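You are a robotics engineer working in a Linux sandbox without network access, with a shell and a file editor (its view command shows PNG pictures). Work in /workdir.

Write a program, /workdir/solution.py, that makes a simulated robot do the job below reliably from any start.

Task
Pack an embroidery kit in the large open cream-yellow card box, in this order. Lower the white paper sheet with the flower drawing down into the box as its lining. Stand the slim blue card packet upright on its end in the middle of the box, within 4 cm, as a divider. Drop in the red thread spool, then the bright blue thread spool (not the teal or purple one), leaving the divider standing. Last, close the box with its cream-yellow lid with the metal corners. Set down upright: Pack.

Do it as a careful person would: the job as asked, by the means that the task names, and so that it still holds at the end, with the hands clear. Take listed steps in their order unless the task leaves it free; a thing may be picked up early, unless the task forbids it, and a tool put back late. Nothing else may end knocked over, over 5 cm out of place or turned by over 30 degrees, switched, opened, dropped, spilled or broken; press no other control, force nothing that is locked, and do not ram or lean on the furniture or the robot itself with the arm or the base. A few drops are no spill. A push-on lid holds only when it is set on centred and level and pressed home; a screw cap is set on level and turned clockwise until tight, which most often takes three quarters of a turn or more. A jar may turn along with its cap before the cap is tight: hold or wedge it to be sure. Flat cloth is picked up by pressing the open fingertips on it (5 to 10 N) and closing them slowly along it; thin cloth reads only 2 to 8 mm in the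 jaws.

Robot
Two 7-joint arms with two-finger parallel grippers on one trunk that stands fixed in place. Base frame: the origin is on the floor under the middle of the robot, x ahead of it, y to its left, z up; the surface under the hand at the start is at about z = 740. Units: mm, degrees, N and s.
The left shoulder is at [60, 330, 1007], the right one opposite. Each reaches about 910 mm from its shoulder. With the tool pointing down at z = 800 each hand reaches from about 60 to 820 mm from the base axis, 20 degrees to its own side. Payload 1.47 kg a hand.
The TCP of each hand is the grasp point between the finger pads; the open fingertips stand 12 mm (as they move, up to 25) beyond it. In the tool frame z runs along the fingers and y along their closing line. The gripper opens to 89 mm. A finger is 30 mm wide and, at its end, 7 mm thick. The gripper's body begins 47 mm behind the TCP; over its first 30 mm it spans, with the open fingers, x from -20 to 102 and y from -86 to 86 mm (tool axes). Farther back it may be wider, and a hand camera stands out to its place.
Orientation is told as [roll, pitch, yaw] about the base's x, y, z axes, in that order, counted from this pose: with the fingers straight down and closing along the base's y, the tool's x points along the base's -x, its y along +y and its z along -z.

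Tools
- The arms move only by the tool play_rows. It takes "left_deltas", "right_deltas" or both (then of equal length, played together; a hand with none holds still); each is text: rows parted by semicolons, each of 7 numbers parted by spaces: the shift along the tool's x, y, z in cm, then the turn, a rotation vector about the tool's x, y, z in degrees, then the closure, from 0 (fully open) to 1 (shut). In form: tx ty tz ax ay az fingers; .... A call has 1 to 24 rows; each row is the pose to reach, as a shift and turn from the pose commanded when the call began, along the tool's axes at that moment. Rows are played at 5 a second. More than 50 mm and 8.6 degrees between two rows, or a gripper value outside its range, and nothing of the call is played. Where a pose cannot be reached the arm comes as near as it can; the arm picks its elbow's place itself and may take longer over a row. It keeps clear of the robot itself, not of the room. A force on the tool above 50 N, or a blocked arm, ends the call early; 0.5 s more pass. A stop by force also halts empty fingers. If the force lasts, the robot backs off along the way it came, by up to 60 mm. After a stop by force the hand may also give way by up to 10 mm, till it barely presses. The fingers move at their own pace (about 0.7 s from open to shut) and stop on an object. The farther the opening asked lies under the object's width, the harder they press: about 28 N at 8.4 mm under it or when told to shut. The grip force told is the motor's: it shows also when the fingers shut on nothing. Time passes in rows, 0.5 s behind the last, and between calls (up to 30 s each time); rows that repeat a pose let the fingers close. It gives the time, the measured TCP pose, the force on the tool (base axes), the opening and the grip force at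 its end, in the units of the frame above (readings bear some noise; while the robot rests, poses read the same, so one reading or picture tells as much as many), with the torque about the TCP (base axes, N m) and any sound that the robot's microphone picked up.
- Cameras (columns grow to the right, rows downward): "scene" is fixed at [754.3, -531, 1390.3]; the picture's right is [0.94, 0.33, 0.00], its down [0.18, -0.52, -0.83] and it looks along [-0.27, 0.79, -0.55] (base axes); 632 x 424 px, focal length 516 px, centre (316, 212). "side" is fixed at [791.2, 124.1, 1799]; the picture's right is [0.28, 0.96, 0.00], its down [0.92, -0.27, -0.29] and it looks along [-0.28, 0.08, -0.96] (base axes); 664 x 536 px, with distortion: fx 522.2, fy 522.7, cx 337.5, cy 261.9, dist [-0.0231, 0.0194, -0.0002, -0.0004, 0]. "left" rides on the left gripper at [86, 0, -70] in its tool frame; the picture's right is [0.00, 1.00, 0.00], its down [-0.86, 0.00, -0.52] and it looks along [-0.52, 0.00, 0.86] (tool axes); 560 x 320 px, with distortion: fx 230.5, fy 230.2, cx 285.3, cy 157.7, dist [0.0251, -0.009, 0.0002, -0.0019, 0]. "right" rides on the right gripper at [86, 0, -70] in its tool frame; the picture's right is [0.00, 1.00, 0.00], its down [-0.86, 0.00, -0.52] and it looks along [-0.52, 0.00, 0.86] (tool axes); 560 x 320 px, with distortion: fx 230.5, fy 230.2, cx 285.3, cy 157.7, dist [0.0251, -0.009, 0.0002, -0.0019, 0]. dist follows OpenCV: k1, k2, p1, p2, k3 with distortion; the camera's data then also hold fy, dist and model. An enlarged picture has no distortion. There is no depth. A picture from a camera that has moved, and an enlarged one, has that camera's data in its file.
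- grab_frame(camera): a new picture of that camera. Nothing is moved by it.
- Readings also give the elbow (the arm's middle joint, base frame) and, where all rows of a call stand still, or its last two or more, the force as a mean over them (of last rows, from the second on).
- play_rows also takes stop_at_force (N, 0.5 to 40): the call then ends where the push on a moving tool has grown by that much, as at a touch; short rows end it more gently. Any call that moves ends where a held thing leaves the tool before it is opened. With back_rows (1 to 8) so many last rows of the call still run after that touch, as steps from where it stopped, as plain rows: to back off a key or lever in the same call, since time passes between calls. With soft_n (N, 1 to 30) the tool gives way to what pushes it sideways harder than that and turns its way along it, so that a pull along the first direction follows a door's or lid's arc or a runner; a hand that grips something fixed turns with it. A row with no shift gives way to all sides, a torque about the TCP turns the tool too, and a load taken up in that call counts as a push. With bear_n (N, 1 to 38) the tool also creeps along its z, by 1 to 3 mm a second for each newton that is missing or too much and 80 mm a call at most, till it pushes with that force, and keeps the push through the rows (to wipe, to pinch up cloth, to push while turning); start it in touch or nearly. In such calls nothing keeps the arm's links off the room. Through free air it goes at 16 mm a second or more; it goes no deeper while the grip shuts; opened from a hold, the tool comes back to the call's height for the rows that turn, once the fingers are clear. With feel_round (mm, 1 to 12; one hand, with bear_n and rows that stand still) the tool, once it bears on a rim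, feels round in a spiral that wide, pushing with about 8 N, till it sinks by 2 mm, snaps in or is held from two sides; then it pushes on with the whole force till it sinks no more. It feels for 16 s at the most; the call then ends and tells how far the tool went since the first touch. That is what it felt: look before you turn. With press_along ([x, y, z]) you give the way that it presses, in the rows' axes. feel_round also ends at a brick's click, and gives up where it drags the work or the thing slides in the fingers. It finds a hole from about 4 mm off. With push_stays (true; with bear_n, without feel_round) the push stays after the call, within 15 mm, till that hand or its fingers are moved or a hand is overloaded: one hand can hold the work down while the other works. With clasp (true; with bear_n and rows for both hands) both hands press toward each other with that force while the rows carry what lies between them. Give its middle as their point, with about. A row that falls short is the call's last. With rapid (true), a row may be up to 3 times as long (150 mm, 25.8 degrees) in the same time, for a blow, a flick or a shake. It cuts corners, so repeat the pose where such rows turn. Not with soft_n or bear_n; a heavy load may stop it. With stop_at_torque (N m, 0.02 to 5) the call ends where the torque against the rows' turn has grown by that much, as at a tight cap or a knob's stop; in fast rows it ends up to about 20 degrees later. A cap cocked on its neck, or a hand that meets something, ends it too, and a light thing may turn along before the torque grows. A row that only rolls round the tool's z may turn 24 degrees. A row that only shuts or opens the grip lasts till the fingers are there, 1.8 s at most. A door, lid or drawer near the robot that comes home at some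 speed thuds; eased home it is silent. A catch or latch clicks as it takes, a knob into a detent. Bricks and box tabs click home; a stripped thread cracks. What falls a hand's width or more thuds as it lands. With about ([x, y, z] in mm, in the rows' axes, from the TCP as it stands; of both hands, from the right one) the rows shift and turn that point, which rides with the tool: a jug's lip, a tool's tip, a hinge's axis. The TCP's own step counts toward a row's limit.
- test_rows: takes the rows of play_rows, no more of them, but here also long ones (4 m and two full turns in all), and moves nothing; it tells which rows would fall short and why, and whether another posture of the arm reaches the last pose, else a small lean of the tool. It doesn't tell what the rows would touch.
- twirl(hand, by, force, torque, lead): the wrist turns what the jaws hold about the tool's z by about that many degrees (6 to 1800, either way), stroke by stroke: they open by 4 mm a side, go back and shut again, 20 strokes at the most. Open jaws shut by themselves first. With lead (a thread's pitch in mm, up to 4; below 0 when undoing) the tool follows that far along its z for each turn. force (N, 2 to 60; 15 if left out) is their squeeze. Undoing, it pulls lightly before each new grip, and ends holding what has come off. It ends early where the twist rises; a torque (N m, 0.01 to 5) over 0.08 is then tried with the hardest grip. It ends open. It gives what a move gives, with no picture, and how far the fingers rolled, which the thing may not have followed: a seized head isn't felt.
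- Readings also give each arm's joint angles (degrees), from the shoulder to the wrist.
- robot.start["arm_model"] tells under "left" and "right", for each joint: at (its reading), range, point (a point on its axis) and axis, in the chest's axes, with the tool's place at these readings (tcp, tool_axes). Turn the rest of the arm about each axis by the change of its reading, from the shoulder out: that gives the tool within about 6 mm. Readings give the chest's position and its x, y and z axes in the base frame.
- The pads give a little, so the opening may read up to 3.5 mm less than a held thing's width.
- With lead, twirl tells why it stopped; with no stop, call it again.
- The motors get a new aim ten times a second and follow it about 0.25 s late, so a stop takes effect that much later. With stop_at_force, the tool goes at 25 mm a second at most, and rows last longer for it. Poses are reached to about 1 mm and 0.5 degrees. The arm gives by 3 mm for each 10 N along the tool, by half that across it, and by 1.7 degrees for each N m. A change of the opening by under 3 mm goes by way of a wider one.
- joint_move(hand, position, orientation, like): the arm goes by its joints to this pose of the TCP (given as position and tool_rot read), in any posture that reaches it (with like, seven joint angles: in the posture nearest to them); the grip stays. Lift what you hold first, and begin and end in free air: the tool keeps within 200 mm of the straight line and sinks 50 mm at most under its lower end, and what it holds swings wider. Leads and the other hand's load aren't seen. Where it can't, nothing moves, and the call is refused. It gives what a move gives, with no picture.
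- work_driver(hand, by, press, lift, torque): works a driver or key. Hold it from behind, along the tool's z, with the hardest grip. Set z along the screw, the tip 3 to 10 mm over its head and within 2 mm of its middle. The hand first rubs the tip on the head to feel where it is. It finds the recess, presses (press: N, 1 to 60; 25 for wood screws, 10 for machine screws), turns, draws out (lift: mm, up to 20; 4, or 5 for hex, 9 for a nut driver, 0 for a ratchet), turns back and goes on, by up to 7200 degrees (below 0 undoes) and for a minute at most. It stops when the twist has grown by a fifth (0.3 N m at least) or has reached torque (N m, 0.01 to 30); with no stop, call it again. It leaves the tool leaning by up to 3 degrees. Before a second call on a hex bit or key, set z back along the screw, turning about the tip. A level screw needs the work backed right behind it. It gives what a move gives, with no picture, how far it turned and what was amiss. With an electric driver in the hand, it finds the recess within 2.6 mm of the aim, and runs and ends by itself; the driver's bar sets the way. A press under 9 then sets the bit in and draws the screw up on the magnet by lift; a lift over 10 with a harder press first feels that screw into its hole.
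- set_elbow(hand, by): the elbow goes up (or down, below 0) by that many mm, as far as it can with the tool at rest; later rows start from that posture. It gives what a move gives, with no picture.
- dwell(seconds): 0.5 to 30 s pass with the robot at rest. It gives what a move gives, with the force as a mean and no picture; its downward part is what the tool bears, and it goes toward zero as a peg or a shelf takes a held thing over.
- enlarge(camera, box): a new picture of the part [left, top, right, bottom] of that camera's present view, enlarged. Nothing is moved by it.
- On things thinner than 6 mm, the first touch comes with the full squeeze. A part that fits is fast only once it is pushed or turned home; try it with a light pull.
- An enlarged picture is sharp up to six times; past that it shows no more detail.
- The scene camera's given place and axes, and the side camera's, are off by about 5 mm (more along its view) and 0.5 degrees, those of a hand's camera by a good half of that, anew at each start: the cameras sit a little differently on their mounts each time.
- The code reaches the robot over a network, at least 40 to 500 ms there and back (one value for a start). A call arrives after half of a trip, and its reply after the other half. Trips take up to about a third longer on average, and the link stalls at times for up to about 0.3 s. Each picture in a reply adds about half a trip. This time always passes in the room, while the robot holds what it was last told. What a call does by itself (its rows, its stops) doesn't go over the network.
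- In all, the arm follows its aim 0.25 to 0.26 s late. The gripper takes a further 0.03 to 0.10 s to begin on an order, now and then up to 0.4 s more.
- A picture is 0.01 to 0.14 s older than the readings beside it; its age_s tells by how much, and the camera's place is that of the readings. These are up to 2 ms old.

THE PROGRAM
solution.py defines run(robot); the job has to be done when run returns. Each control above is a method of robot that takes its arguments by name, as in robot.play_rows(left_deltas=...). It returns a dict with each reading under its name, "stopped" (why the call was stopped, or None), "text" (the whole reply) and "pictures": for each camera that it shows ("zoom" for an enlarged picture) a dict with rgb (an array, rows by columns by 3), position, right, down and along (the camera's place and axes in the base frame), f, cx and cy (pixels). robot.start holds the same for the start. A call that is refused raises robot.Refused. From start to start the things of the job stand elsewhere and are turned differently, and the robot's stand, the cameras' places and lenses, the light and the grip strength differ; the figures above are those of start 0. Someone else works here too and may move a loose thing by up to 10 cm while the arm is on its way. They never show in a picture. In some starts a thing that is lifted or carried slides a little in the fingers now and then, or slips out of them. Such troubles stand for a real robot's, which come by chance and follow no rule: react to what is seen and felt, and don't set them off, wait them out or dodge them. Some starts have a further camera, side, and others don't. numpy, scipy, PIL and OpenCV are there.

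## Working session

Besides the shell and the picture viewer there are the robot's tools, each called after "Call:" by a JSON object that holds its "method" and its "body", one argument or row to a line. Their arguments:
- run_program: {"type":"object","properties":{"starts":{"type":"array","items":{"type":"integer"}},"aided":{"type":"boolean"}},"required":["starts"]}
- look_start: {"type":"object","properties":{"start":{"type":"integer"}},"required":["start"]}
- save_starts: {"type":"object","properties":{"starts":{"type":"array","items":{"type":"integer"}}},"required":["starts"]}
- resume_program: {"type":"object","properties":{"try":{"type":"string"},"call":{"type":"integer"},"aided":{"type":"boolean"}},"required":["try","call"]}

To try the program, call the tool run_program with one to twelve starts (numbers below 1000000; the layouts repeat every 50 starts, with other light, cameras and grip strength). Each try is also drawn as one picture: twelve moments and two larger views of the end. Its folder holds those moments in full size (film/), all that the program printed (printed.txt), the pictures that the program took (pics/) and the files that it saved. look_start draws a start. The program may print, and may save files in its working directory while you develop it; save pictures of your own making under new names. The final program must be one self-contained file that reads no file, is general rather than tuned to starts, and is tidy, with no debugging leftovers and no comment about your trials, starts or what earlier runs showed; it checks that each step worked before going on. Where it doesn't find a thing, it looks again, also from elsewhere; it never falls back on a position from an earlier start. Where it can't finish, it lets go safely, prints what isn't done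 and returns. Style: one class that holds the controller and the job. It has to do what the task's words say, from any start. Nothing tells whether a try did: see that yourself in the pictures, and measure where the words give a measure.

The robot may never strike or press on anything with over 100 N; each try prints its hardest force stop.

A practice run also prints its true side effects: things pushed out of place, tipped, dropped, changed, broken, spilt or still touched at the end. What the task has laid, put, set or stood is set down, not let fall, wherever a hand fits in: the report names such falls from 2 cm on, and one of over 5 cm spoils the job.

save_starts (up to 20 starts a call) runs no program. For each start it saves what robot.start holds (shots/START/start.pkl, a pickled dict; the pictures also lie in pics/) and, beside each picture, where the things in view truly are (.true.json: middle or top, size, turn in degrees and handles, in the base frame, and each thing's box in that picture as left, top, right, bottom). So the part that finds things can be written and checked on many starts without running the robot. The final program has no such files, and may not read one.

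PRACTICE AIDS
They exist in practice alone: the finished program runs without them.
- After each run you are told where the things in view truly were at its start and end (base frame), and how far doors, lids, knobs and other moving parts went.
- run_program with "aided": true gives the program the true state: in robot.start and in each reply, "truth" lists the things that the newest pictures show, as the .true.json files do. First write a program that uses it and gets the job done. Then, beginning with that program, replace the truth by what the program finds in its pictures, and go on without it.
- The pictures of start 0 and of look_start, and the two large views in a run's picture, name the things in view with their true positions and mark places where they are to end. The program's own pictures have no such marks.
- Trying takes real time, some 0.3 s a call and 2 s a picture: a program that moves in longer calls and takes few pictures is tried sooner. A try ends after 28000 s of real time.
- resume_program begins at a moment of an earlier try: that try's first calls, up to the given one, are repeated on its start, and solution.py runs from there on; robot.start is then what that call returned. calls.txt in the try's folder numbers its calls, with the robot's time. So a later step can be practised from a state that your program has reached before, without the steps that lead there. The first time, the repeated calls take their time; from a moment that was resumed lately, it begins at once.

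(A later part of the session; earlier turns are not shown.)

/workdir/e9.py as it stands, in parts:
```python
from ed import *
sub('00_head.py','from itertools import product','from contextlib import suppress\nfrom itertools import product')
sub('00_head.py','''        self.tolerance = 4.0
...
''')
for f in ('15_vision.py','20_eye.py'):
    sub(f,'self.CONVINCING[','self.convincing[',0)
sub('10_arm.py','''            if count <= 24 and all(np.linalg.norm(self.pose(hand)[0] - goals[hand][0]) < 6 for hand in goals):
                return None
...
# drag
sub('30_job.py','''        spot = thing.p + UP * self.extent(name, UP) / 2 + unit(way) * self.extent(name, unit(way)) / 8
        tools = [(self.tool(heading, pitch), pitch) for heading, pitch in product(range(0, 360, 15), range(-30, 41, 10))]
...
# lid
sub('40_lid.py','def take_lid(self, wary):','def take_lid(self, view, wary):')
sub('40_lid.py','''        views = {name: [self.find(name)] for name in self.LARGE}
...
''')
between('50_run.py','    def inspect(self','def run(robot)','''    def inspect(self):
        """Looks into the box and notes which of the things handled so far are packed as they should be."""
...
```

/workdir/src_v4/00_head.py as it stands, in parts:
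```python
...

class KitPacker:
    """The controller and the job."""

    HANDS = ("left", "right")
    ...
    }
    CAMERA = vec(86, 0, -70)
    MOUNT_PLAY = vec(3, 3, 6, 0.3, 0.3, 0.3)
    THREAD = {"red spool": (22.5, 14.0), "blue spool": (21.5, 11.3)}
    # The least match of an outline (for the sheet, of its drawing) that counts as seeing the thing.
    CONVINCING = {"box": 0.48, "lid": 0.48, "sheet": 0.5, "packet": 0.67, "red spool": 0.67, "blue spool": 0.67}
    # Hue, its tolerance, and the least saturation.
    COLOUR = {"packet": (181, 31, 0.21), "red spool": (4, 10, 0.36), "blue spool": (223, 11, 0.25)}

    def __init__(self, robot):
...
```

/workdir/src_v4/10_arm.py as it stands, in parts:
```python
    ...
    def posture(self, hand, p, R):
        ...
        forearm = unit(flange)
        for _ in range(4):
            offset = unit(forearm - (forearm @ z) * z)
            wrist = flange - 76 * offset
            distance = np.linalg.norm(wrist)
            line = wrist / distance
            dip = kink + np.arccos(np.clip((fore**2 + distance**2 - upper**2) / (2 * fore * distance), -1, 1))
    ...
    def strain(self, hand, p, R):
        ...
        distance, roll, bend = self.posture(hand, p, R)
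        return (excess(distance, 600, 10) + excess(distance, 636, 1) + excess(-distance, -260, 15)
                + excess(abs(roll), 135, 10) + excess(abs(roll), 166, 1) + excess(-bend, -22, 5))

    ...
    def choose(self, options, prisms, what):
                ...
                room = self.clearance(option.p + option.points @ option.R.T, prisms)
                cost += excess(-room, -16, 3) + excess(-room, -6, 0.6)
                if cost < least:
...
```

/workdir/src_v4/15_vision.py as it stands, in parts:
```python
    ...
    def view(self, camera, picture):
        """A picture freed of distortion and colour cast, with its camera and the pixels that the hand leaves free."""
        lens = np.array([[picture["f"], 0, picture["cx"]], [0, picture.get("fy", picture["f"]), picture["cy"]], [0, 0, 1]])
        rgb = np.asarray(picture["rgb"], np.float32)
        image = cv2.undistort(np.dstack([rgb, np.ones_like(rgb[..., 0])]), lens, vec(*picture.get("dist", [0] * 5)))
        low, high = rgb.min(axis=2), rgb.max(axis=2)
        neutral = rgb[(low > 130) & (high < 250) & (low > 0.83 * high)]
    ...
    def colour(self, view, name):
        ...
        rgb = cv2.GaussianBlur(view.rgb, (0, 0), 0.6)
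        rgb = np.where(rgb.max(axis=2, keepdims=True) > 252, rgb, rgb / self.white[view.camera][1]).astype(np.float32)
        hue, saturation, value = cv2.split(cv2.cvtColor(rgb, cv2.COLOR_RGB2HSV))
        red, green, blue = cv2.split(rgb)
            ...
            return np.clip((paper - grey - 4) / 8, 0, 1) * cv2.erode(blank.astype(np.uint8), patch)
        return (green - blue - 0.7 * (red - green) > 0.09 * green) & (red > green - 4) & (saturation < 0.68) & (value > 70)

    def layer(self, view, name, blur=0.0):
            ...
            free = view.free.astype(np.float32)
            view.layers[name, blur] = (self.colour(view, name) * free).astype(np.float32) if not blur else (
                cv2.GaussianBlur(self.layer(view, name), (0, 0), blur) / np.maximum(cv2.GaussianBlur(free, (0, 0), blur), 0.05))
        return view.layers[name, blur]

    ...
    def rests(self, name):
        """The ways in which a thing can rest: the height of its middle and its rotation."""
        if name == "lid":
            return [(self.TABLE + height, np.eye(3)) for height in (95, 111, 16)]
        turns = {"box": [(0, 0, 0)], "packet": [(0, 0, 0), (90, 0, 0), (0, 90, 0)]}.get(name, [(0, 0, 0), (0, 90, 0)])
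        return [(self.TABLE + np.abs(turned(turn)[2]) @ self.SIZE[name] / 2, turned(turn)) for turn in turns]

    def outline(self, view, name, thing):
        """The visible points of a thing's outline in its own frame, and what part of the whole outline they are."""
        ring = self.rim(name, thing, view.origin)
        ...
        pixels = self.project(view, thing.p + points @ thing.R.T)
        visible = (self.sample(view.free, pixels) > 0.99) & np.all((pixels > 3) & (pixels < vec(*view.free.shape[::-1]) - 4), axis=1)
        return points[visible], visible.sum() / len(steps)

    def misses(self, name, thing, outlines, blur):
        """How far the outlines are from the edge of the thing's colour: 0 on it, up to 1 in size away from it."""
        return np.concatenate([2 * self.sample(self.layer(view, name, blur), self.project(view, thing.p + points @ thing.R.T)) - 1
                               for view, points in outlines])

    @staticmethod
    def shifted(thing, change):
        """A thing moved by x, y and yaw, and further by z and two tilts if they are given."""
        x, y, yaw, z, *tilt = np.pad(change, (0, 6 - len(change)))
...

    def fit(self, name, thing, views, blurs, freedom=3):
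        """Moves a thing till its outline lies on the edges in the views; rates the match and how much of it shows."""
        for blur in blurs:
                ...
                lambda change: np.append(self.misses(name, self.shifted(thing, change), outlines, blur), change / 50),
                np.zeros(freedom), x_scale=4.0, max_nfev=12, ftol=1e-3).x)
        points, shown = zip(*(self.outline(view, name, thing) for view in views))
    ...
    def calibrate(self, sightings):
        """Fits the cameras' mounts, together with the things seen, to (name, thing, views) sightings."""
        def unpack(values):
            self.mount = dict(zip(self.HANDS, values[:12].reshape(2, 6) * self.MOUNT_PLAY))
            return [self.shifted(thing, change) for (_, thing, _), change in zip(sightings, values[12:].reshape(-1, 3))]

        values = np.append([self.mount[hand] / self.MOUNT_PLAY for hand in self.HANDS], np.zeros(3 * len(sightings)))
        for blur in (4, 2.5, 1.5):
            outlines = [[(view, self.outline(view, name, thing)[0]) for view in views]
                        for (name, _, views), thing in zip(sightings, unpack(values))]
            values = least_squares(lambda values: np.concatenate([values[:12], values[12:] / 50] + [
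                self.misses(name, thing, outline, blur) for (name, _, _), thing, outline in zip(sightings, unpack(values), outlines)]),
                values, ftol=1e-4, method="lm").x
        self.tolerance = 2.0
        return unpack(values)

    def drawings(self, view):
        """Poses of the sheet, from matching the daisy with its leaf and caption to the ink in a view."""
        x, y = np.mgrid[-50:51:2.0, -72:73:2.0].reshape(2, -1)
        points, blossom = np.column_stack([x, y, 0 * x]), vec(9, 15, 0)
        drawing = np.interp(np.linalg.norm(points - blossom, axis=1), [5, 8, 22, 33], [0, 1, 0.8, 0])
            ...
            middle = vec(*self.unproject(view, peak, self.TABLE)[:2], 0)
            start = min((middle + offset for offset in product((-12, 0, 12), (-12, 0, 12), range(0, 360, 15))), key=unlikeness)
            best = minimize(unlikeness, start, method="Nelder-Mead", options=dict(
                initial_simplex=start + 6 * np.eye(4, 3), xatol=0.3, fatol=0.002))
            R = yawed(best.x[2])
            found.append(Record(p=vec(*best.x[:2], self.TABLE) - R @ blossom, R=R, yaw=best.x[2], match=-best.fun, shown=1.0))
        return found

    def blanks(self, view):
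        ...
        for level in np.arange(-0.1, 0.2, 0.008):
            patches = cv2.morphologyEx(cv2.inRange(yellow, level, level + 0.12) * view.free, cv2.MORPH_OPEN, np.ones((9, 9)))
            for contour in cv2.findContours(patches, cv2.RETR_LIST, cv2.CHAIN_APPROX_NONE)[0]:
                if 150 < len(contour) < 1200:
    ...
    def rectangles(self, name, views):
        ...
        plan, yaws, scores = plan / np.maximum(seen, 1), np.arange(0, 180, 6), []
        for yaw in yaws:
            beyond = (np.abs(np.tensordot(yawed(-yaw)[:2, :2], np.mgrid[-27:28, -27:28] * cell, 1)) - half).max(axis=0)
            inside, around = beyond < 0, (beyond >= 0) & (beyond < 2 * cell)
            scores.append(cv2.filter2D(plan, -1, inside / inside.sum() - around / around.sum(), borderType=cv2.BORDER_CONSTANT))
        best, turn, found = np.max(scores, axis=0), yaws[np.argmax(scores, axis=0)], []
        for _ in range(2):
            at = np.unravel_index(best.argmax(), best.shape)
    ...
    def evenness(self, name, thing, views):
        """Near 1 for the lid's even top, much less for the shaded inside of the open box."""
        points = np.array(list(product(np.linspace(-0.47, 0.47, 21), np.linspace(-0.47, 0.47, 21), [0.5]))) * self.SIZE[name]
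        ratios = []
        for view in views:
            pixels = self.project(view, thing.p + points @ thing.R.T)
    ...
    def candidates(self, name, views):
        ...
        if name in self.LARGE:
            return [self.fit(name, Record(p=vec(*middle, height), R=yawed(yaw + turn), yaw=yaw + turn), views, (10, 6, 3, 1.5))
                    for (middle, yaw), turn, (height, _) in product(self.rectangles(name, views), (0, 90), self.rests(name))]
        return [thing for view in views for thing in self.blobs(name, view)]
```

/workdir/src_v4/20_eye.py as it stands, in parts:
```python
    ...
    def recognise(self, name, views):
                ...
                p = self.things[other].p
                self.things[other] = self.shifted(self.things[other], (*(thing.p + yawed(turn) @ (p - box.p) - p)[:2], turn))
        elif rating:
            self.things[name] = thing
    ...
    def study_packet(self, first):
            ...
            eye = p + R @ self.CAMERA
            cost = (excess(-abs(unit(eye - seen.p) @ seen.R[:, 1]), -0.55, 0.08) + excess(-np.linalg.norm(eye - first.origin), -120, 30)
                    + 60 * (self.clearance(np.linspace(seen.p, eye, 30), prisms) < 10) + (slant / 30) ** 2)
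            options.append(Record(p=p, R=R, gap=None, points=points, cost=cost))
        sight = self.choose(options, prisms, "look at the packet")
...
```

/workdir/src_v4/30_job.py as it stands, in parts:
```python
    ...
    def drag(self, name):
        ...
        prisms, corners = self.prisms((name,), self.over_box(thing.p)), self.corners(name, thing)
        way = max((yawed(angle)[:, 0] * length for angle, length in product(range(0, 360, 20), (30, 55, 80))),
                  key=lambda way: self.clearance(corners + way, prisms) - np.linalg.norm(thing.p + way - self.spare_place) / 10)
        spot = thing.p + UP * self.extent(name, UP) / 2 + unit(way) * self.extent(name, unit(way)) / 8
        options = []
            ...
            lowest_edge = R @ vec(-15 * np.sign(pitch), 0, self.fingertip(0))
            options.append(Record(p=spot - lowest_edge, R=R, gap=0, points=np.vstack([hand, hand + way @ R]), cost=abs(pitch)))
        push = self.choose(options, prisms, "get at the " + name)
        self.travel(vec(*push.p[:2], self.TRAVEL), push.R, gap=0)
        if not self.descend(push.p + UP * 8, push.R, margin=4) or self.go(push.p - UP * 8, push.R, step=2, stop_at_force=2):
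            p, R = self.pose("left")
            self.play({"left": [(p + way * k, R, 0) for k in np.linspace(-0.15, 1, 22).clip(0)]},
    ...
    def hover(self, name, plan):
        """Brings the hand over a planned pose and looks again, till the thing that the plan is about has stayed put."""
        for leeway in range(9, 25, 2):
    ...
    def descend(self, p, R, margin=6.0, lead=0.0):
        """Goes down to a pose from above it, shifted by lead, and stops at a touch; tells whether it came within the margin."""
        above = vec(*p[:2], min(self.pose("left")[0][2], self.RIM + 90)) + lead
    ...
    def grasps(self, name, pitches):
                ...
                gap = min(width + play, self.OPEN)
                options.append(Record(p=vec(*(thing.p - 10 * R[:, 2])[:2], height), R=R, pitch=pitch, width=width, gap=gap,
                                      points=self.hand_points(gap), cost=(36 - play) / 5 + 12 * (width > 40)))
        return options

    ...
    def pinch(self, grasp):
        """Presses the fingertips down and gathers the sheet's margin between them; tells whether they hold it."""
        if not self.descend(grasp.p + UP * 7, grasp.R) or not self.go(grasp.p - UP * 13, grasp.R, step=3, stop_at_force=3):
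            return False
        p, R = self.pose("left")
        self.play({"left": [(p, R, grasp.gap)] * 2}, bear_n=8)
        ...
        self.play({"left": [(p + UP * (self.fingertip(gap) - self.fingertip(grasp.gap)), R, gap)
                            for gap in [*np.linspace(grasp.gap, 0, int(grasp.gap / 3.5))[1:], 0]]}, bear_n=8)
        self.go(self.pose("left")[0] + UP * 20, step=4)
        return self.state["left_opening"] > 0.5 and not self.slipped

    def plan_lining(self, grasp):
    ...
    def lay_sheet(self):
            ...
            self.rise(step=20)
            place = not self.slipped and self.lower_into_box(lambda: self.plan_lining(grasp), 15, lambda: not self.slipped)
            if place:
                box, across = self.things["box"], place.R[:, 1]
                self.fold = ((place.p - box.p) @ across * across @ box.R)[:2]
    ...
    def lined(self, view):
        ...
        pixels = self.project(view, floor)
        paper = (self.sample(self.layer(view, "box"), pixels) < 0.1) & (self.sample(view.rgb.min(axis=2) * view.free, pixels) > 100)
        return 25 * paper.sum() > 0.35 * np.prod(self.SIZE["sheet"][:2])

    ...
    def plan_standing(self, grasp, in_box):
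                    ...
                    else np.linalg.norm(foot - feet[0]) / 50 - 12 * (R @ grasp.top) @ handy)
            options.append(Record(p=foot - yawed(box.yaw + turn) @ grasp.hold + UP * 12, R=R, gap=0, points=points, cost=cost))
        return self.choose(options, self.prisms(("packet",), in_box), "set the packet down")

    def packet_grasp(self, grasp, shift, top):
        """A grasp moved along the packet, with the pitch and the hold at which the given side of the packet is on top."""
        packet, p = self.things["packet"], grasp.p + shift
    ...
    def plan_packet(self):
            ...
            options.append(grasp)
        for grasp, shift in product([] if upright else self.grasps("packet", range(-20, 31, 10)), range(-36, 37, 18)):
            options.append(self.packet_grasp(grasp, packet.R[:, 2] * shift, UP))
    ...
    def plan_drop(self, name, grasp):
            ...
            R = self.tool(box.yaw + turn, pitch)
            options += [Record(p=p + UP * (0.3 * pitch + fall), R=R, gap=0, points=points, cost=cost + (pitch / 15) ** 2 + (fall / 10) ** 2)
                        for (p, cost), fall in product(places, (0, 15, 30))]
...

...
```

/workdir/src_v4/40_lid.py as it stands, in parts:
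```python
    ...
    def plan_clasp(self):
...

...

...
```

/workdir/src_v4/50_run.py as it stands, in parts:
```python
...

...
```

```bash
cd /workdir; cat > e10.py <<'E'
from ed import *
A,V,Y,J,L,R='10_arm.py','15_vision.py','20_eye.py','30_job.py','40_lid.py','50_run.py'
sub(A,'''        """Goes down''','''        """Goes down''') if False else None
sub(V,'''        lens = np.array([[picture["f"], 0, picture["cx"]], [0, picture.get("fy", picture["f"]), picture["cy"]], [0, 0, 1]])
''','''        lens = np.array([[picture["f"], 0, picture["cx"]],
                         [0, picture.get("fy", picture["f"]), picture["cy"]],
                         [0, 0, 1]])
''')
sub(V,'''        rgb = np.where(rgb.max(axis=2, keepdims=True) > 252, rgb, rgb / self.white[view.camera][1]).astype(np.float32)
''','''        rgb = np.where(rgb.max(axis=2, keepdims=True) > 252, rgb, rgb / self.white[view.camera][1]).astype(np.float32)
''')
sub(V,'''        return (green - blue - 0.7 * (red - green) > 0.09 * green) & (red > green - 4) & (saturation < 0.68) & (value > 70)
''','''        yellow = green - blue - 0.7 * (red - green) > 0.09 * green
        return yellow & (red > green - 4) & (saturation < 0.68) & (value > 70)
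''')
sub(V,'''            view.layers[name, blur] = (self.colour(view, name) * free).astype(np.float32) if not blur else (
                cv2.GaussianBlur(self.layer(view, name), (0, 0), blur) / np.maximum(cv2.GaussianBlur(free, (0, 0), blur), 0.05))
''','''            if blur:
                weight = np.maximum(cv2.GaussianBlur(free, (0, 0), blur), 0.05)
                view.layers[name, blur] = cv2.GaussianBlur(self.layer(view, name), (0, 0), blur) / weight
            else:
                view.layers[name, blur] = (self.colour(view, name) * free).astype(np.float32)
''')
sub(V,'''        """The ways in which a thing can rest: the height of its middle and its rotation."""
        if name == "lid":
            return [(self.TABLE + height, np.eye(3)) for height in (95, 111, 16)]
        turns = {"box": [(0, 0, 0)], "packet": [(0, 0, 0), (90, 0, 0), (0, 90, 0)]}.get(name, [(0, 0, 0), (0, 90, 0)])
''','''        """The ways in which a thing can rest: the height of its middle and its rotation.

        The lid lies on the black archive box, on its own box or on the table.
        """
        if name == "lid":
            return [(self.TABLE + height, np.eye(3)) for height in (95, 111, 16)]
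        turns = {"box": [(0, 0, 0)], "packet": [(0, 0, 0), (90, 0, 0), (0, 90, 0)]}.get(name, [(0, 0, 0), (0, 90, 0)])
''')
sub(V,'''        visible = (self.sample(view.free, pixels) > 0.99) & np.all((pixels > 3) & (pixels < vec(*view.free.shape[::-1]) - 4), axis=1)
''','''        framed = np.all((pixels > 3) & (pixels < vec(*view.free.shape[::-1]) - 4), axis=1)
        visible = framed & (self.sample(view.free, pixels) > 0.99)
''')
sub(V,'''        return np.concatenate([2 * self.sample(self.layer(view, name, blur), self.project(view, thing.p + points @ thing.R.T)) - 1
                               for view, points in outlines])
''','''        return np.concatenate([
            2 * self.sample(self.layer(view, name, blur), self.project(view, thing.p + points @ thing.R.T)) - 1
            for view, points in outlines])
''')
sub(V,'''    def fit(self, name, thing, views, blurs, freedom=3):''','''    def fit(self, name, thing, views, blurs):''')
sub(V,'np.zeros(freedom), x_scale','np.zeros(3), x_scale')
between(V,'''        """A thing moved by x, y and yaw, and further''','''
    def fit(''','''        """A thing moved by x and y and turned by a yaw, if one is given."""
        x, y, yaw = (*change, 0.0)[:3]
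        return Record(p=thing.p + vec(x, y, 0), R=yawed(yaw) @ thing.R, yaw=thing.yaw + yaw)
''')
between(V,'''        def unpack(values):''','''        self.tolerance = 2.0''','''        def unpack(values):
            self.mount = dict(zip(self.HANDS, values[:12].reshape(2, 6) * self.MOUNT_PLAY))
            return list(map(self.shifted, things, values[12:].reshape(-1, 3)))

        def errors(values, outlines, blur):
            misses = [self.misses(name, thing, seen, blur) for name, thing, seen in zip(names, unpack(values), outlines)]
            return np.concatenate([values[:12], values[12:] / 50, *misses])

        names, things, views = zip(*sightings)
        values = np.append([self.mount[hand] / self.MOUNT_PLAY for hand in self.HANDS], np.zeros(3 * len(things)))
        for blur in (4, 2.5, 1.5):
            outlines = [[(view, self.outline(view, name, thing)[0]) for view in seen]
                        for name, thing, seen in zip(names, unpack(values), views)]
            values = least_squares(errors, values, args=(outlines, blur), ftol=1e-4, method="lm").x
''')
sub(V,'''            start = min((middle + offset for offset in product((-12, 0, 12), (-12, 0, 12), range(0, 360, 15))), key=unlikeness)
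''','''            start = min(middle + list(product((-12, 0, 12), (-12, 0, 12), range(0, 360, 15))), key=unlikeness)
''')
sub(V,'''            R = yawed(best.x[2])
            found.append(Record(p=vec(*best.x[:2], self.TABLE) - R @ blossom, R=R, yaw=best.x[2], match=-best.fun, shown=1.0))
''','''            centre, yaw = vec(*best.x[:2], self.TABLE), best.x[2]
            found.append(Record(p=centre - yawed(yaw) @ blossom, R=yawed(yaw), yaw=yaw, match=-best.fun, shown=1.0))
''')
sub(V,'''            patches = cv2.morphologyEx(cv2.inRange(yellow, level, level + 0.12) * view.free, cv2.MORPH_OPEN, np.ones((9, 9)))
''','''            band = cv2.inRange(yellow, level, level + 0.12) * view.free
            patches = cv2.morphologyEx(band, cv2.MORPH_OPEN, np.ones((9, 9)))
''')
sub(V,'''        for yaw in yaws:
            beyond = (np.abs(np.tensordot(yawed(-yaw)[:2, :2], np.mgrid[-27:28, -27:28] * cell, 1)) - half).max(axis=0)
            inside, around = beyond < 0, (beyond >= 0) & (beyond < 2 * cell)
            scores.append(cv2.filter2D(plan, -1, inside / inside.sum() - around / around.sum(), borderType=cv2.BORDER_CONSTANT))
''','''        for yaw in yaws:
            beyond = (np.abs(np.tensordot(yawed(-yaw)[:2, :2], np.mgrid[-27:28, -27:28] * cell, 1)) - half).max(axis=0)
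            inside, around = beyond < 0, (beyond >= 0) & (beyond < 2 * cell)
            template = inside / inside.sum() - around / around.sum()
            scores.append(cv2.filter2D(plan, -1, template, borderType=cv2.BORDER_CONSTANT))
''')
sub(V,'''        points = np.array(list(product(np.linspace(-0.47, 0.47, 21), np.linspace(-0.47, 0.47, 21), [0.5]))) * self.SIZE[name]
        ratios = []
''','''        span = np.linspace(-0.47, 0.47, 21)
        points, ratios = self.SIZE[name] * list(product(span, span, [0.5])), []
''')
sub(V,'''            return [self.fit(name, Record(p=vec(*middle, height), R=yawed(yaw + turn), yaw=yaw + turn), views, (10, 6, 3, 1.5))
                    for (middle, yaw), turn, (height, _) in product(self.rectangles(name, views), (0, 90), self.rests(name))]
''','''            guesses = [Record(p=vec(*middle, height), R=yawed(yaw + turn), yaw=yaw + turn)
                       for middle, yaw in self.rectangles(name, views)
                       for turn, (height, _) in product((0, 90), self.rests(name))]
            return [self.fit(name, guess, views, (10, 6, 3, 1.5)) for guess in guesses]
''')
sub(V,'''                self.things[other] = self.shifted(self.things[other], (*(thing.p + yawed(turn) @ (p - box.p) - p)[:2], turn))
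''','''                shift = thing.p + yawed(turn) @ (p - box.p) - p
                self.things[other] = self.shifted(self.things[other], (*shift[:2], turn))
''')
sub(Y,'''            cost = (excess(-abs(unit(eye - seen.p) @ seen.R[:, 1]), -0.55, 0.08) + excess(-np.linalg.norm(eye - first.origin), -120, 30)
                    + 60 * (self.clearance(np.linspace(seen.p, eye, 30), prisms) < 10) + (slant / 30) ** 2)
''','''            facing, apart = abs(unit(eye - seen.p) @ seen.R[:, 1]), np.linalg.norm(eye - first.origin)
            hidden = self.clearance(np.linspace(seen.p, eye, 30), prisms) < 10
            cost = lack(facing, 0.55, 0.08) + lack(apart, 120, 30) + 60 * hidden + (slant / 30) ** 2
''')
sub('00_head.py','''

class KitPacker:''','''

def lack(value, least, scale):
    """A cost that is zero down to the least value and grows with the square below it."""
    return excess(least, value, scale)


class KitPacker:''')
sub(A,'excess(-distance, -260, 15)','lack(distance, 260, 15)'); sub(A,'excess(-bend, -22, 5)','lack(bend, 22, 5)')
sub(A,'excess(-room, -16, 3) + excess(-room, -6, 0.6)','lack(room, 16, 3) + lack(room, 6, 0.6)')
sub(L,'excess(-room, -8, 2)','lack(room, 8, 2)')
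sub(J,'''        way = max((yawed(angle)[:, 0] * length for angle, length in product(range(0, 360, 20), (30, 55, 80))),
                  key=lambda way: self.clearance(corners + way, prisms) - np.linalg.norm(thing.p + way - self.spare_place) / 10)
''','''        ways = [yawed(angle)[:, 0] * length for angle, length in product(range(0, 360, 20), (30, 55, 80))]
        way = max(ways, key=lambda way: (self.clearance(corners + way, prisms)
                                         - np.linalg.norm(thing.p + way - self.spare_place) / 10))
''')
sub(J,'''            options.append(Record(p=spot - lowest_edge, R=R, gap=0, points=np.vstack([hand, hand + way @ R]), cost=abs(pitch)))
''','''            swept = np.vstack([hand, hand + way @ R])
            options.append(Record(p=spot - lowest_edge, R=R, gap=0, points=swept, cost=abs(pitch)))
''')
sub(J,'''        if not self.descend(push.p + UP * 8, push.R, margin=4) or self.go(push.p - UP * 8, push.R, step=2, stop_at_force=2):
''','''        touched = not self.descend(push.p + UP * 8, push.R, margin=4)
        if touched or self.go(push.p - UP * 8, push.R, step=2, stop_at_force=2):
''')
sub(J,'''        """Brings the hand over a planned pose and looks again, till the thing that the plan is about has stayed put."""''','''        """Brings the hand over a planned pose and looks again, till the thing in question has stayed put."""''')
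sub(J,'''        """Goes down to a pose from above it, shifted by lead, and stops at a touch; tells whether it came within the margin."""''','''        """Goes down to a pose from above it, shifted by lead, or to a touch; tells whether it came near enough."""''')
sub(J,'''                options.append(Record(p=vec(*(thing.p - 10 * R[:, 2])[:2], height), R=R, pitch=pitch, width=width, gap=gap,
                                      points=self.hand_points(gap), cost=(36 - play) / 5 + 12 * (width > 40)))
''','''                options.append(Record(p=vec(*(thing.p - 10 * R[:, 2])[:2], height), R=R, pitch=pitch, width=width,
                                      gap=gap, points=self.hand_points(gap), cost=(36 - play) / 5 + 12 * (width > 40)))
''')
sub(J,'''        if not self.descend(grasp.p + UP * 7, grasp.R) or not self.go(grasp.p - UP * 13, grasp.R, step=3, stop_at_force=3):
            return False
''','''        if not (self.descend(grasp.p + UP * 7, grasp.R)
                and self.go(grasp.p - UP * 13, grasp.R, step=3, stop_at_force=3)):
            return False
''')
sub(J,'''0]]}, bear_n=8)
        self.go(self.pose("left")[0] + UP * 20, step=4)
''','''0]]}, bear_n=8)
        self.slipped = False
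        self.go(self.pose("left")[0] + UP * 20, step=4)
''')
sub(J,'''            place = not self.slipped and self.lower_into_box(lambda: self.plan_lining(grasp), 15, lambda: not self.slipped)
''','''            place = not self.slipped and self.lower_into_box(
                lambda: self.plan_lining(grasp), 15, lambda: not self.slipped)
''')
sub(J,'''        paper = (self.sample(self.layer(view, "box"), pixels) < 0.1) & (self.sample(view.rgb.min(axis=2) * view.free, pixels) > 100)
''','''        bright = self.sample(view.rgb.min(axis=2) * view.free, pixels) > 100
        paper = bright & (self.sample(self.layer(view, "box"), pixels) < 0.1)
''')
sub(J,'''            options.append(Record(p=foot - yawed(box.yaw + turn) @ grasp.hold + UP * 12, R=R, gap=0, points=points, cost=cost))
''','''            p = foot - yawed(box.yaw + turn) @ grasp.hold + UP * 12
            options.append(Record(p=p, R=R, gap=0, points=points, cost=cost))
''')
sub(J,'''        """A grasp moved along the packet, with the pitch and the hold at which the given side of the packet is on top."""''','''        """A grasp moved along the packet, with the pitch and the hold that bring the given side to the top."""''')
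sub(J,'''        for grasp, shift in product([] if upright else self.grasps("packet", range(-20, 31, 10)), range(-36, 37, 18)):''','''        for grasp, shift in product([] if upright else self.grasps("packet", range(-20, 31, 10)), range(-36, 37, 18)):''')
sub(J,'''            options += [Record(p=p + UP * (0.3 * pitch + fall), R=R, gap=0, points=points, cost=cost + (pitch / 15) ** 2 + (fall / 10) ** 2)
''','''            options += [Record(p=p + UP * (0.3 * pitch + fall), R=R, gap=0, points=points,
                               cost=cost + (pitch / 15) ** 2 + (fall / 10) ** 2)
''')
between(L,'''        """Hooks one corner''','''        level =''','''        """Hooks a corner of the lid over the box, draws the box into it and lowers it; tells whether it is home."""
''')
between(L,'''        if (self.carry(hooked + UP * 24''','''            self.carry(drawn - UP * 36''','''        if (self.carry(hooked + UP * 24, tilted, step=5, turn=1)
                and self.carry(hooked + UP * 4, tilted, step=2.5, rows=2)
                and self.carry(drawn + UP * 4, tilted, step=2.5)
                and self.carry(drawn - UP * 13, level, step=2, rows=2, turn=0.6)
                and self.carry(drawn - UP * 23, level, step=2.5, rows=2)):
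''')
sub(L,'''        if self.lift_lid() and self.carry(vec(p[0], p[1], self.RIM + 30), R) and self.carry(p + UP * 12, R, step=3, rows=3):
''','''        if (self.lift_lid() and self.carry(vec(p[0], p[1], self.RIM + 30), R)
                and self.carry(p + UP * 12, R, step=3, rows=3)):
''')
sub(R,'''            expected = self.things[name].p
            view = inside if self.recognise(name, [inside]) else self.find(name)
            if name == "packet" and not (self.in_place(name) and np.linalg.norm(self.things[name].p - expected) < 20):
''','''            expected = self.things[name].p
            view = inside if self.recognise(name, [inside]) else self.find(name)
            if name == "packet" and not (self.in_place(name) and np.linalg.norm(self.things[name].p - expected) < 20):
''')
sub(R,'''        print("Not done: %s." % ", ".join(self.pending()) if self.pending() else "The kit is packed and the box is closed.")
''','''        if self.pending():
            print("Not done: %s." % ", ".join(self.pending()))
        else:
            print("The kit is packed and the box is closed.")
''')
E
sed -i '3d' e10.py; python e10.py && for f in src/*.py; do awk -v f=$f 'length>120{print f":"NR": "length": "$0}' $f; done; grep -n "freedom\|shifted(" src/*.py | cut -c1-160
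```

```text
src/15_vision.py:129:    def shifted(thing, change):
src/15_vision.py:138:            thing = self.shifted(thing, least_squares(
src/15_vision.py:139:                lambda change: np.append(self.misses(name, self.shifted(thing, change), outlines, blur), change / 50),
src/20_eye.py:28:                self.things[other] = self.shifted(self.things[other], (*(thing.p + yawed(turn) @ (p - box.p) - p)[:2], turn))
src/30_job.py:114:        self.things[name] = self.shifted(self.things[name], (self.pose("left")[0] - self.things[name].p)[:2])Traceback (most recent call last):
  File "/workdir/e10.py", line 101, in <module>
    sub(V,'''                self.things[other] = self.shifted(self.things[other], (*(thing.p + yawed(turn) @ (p - box.p) - p)[:2], turn))
    ~~~^^^^^^^^^^^^^^^^^^^^^^^^^^^^^^^^^^^^^^^^^^^^^^^^^^^^^^^^^^^^^^^^^^^^^^^^^^^^^^^^^^^^^^^^^^^^^^^^^^^^^^^^^^^^^^^^^^^^^^^^^^^^^^^^^^^
    ''','''                shift = thing.p + yawed(turn) @ (p - box.p) - p
    ^^^^^^^^^^^^^^^^^^^^^^^^^^^^^^^^^^^^^^^^^^^^^^^^^^^^^^^^^^^^^^^^^^^^^^
                    self.things[other] = self.shifted(self.things[other], (*shift[:2], turn))
                    ^^^^^^^^^^^^^^^^^^^^^^^^^^^^^^^^^^^^^^^^^^^^^^^^^^^^^^^^^^^^^^^^^^^^^^^^^
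    ''')
    ^^^^
  File "/workdir/ed.py", line 3, in sub
    s=open(f).read(); assert a in s,(f,a); open(f,'w').write(s.replace(a,b) if n==0 else s.replace(a,b,n))
                             ^^^^^^
AssertionError: ('src/15_vision.py', '                self.things[other] = self.shifted(self.things[other], (*(thing.p + yawed(turn) @ (p - box.p) - p)[:2], turn))\n')
```

```bash
cd /workdir; cp src_v4/*.py src/; python - <<'E'
s=open('/workdir/e10.py').read()
s=s.replace("sub(V,'''                self.things[other] = self.shifted(self.things[other], (*(thing.p","sub(Y,'''                self.things[other] = self.shifted(self.things[other], (*(thing.p")
open('/workdir/e10.py','w').write(s)
E
python e10.py; for f in src/*.py; do awk -v f=$f 'length>120{print f":"NR": "length": "$0}' $f; done
```

```text
src/15_vision.py:155: 121:             misses = [self.misses(name, thing, seen, blur) for name, thing, seen in zip(names, unpack(values), outlines)]
src/15_vision.py:172: 122:         for start, end, width in (((-39.5, 26), (-39.5, 62), 5), ((-16, -21), (-3, -37), 6), ((-20, -14), (-34, -46), 2)):
src/40_lid.py:36: 121:             strain = sum(max(self.strain(hand, *self.riding(poses, *pose)[hand]) for pose in way) for hand in self.HANDS)
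src/40_lid.py:88: 123:         self.play({hand: [(*self.pose(hand), self.CLASP_GAP)] * 8 for hand in self.HANDS}, bear_n=self.SQUEEZE, clasp=True)
```

```bash
cd /workdir; cat > e11.py <<'E'
from ed import *
A,V,Y,J,L,R='10_arm.py','15_vision.py','20_eye.py','30_job.py','40_lid.py','50_run.py'
sub(V,'''            misses = [self.misses(name, thing, seen, blur) for name, thing, seen in zip(names, unpack(values), outlines)]
''','''            misses = [self.misses(*sighting, blur) for sighting in zip(names, unpack(values), outlines)]
''')
sub(V,'''in (((-39.5, 26), (-39.5, 62), 5), ((-16, -21), (-3, -37), 6), ((-20, -14), (-34, -46), 2)):''','in self.STROKES:')
sub(V,'''np.column_stack([x, y, 0 * x]), vec(9, 15, 0)''','''np.column_stack([x, y, 0 * x]), self.BLOSSOM''')
sub('00_head.py','''    CAMERA = vec(86, 0, -70)
    MOUNT_PLAY = vec(3, 3, 6, 0.3, 0.3, 0.3)
    THREAD =''','''    CAMERA = vec(86, 0, -70)
    # How far a camera's mount may be off: its place, then its axes.
    MOUNT_PLAY = vec(3, 3, 6, 0.3, 0.3, 0.3)
    # The drawing in the sheet's frame: the blossom's middle, and caption, leaf and stem as strokes with a width.
    BLOSSOM = vec(9, 15, 0)
    STROKES = (((-39.5, 26), (-39.5, 62), 5), ((-16, -21), (-3, -37), 6), ((-20, -14), (-34, -46), 2))
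    # Half the length and the radius of the wound thread.
    THREAD =''')
sub(L,'''            strain = sum(max(self.strain(hand, *self.riding(poses, *pose)[hand]) for pose in way) for hand in self.HANDS)
''','''            stations = [self.riding(poses, *pose) for pose in way]
            strain = sum(max(self.strain(hand, *station[hand]) for station in stations) for hand in self.HANDS)
''')
sub(L,'''        self.play({hand: [(*self.pose(hand), self.CLASP_GAP)] * 8 for hand in self.HANDS}, bear_n=self.SQUEEZE, clasp=True)
''','''        self.play({hand: [(*self.pose(hand), self.CLASP_GAP)] * 8 for hand in self.HANDS},
                  bear_n=self.SQUEEZE, clasp=True)
''')
sub(R,'''        for _ in range(4):
            try:
                self.pack()
                break
            except (RuntimeError, self.robot.Refused) as trouble:''','''        troubles = (RuntimeError, ValueError, self.robot.Refused)
        for _ in range(4):
            try:
                self.pack()
                break
            except troubles as trouble:''')
sub(R,'suppress(RuntimeError, self.robot.Refused)','suppress(*troubles)',0)
E
python e11.py; cat src/*.py | awk 'length>120' | wc -l
cat > x18.py <<'E'

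class Fault(Dev):
    dropped=()
    def pick(s,name,plan):
        g=super().pick(name,plan)
        if g and name in s.SPOOLS and name not in s.dropped:
            s.dropped+=(name,); rng=np.random.default_rng(int(s.truth['box'].p.sum()+s.truth['packet'].p.sum())+SEED+len(s.dropped))
            p,R=s.pose('left'); q=p+(s.box_point(0,0,990)-p)*rng.uniform(*RANGE); R=turned(rng.uniform(-7,7,3))@yawed(rng.uniform(-40,40))@R
            s.travel(q,R); s.grip(50); s.grip(0); s.call('dwell',seconds=1)
            t=s.truth[name]; b=s.truth['box']; print(name,'landed',t.p,np.round((t.p-b.p)@b.R),'tilt',t.tilt,end='; '); s.note('DROPPED'); return None
        return g
    def close_box(s):
        s.done.add('lid'); print('end',*[np.round(s.truth[n].p-s.truth['box'].p) for n in s.CONTENTS],'tilt',s.truth['packet'].tilt,list(s.attempts.values()))
SEED=0; RANGE=(0.0,1.1)
def run(robot):
    d=Fault(robot)
    try: d.work()
    except Exception as e:
        d.note(traceback.format_exc()); print('CRASH',repr(e))
E
cat src/*.py dev_log.py x18.py > solution.py; python - <<'E'
from ph import *
for r,n in (('053_start85',10),('053_start112',5),('053_start112',6)):
    k,v=full(vf(r,n))
    for name in ('box','sheet','red spool'):
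        k.done=set(); print(r,n,name,k.recognise(name,[v]),k.things[name].p.round(1),round(k.things[name].yaw))
k,v=full(vf('053_start85',10)); print([t.p for t in k.calibrate([('box',k.things['box'],[v]),('lid',k.things['lid'],[v])])])
E
```

```text
0
053_start85 10 box True [610.2 159.1 802. ] 4
053_start85 10 sheet True [617.8 164.3 740. ] 16
053_start85 10 red spool False [349.3 398.2 755. ] 205
053_start112 5 box False [690.7 171.  802. ] 0
053_start112 5 sheet True [431.2 250.1 740. ] 3Traceback (most recent call last):
  File "<stdin>", line 5, in <module>
KeyError: 'red spool'
```

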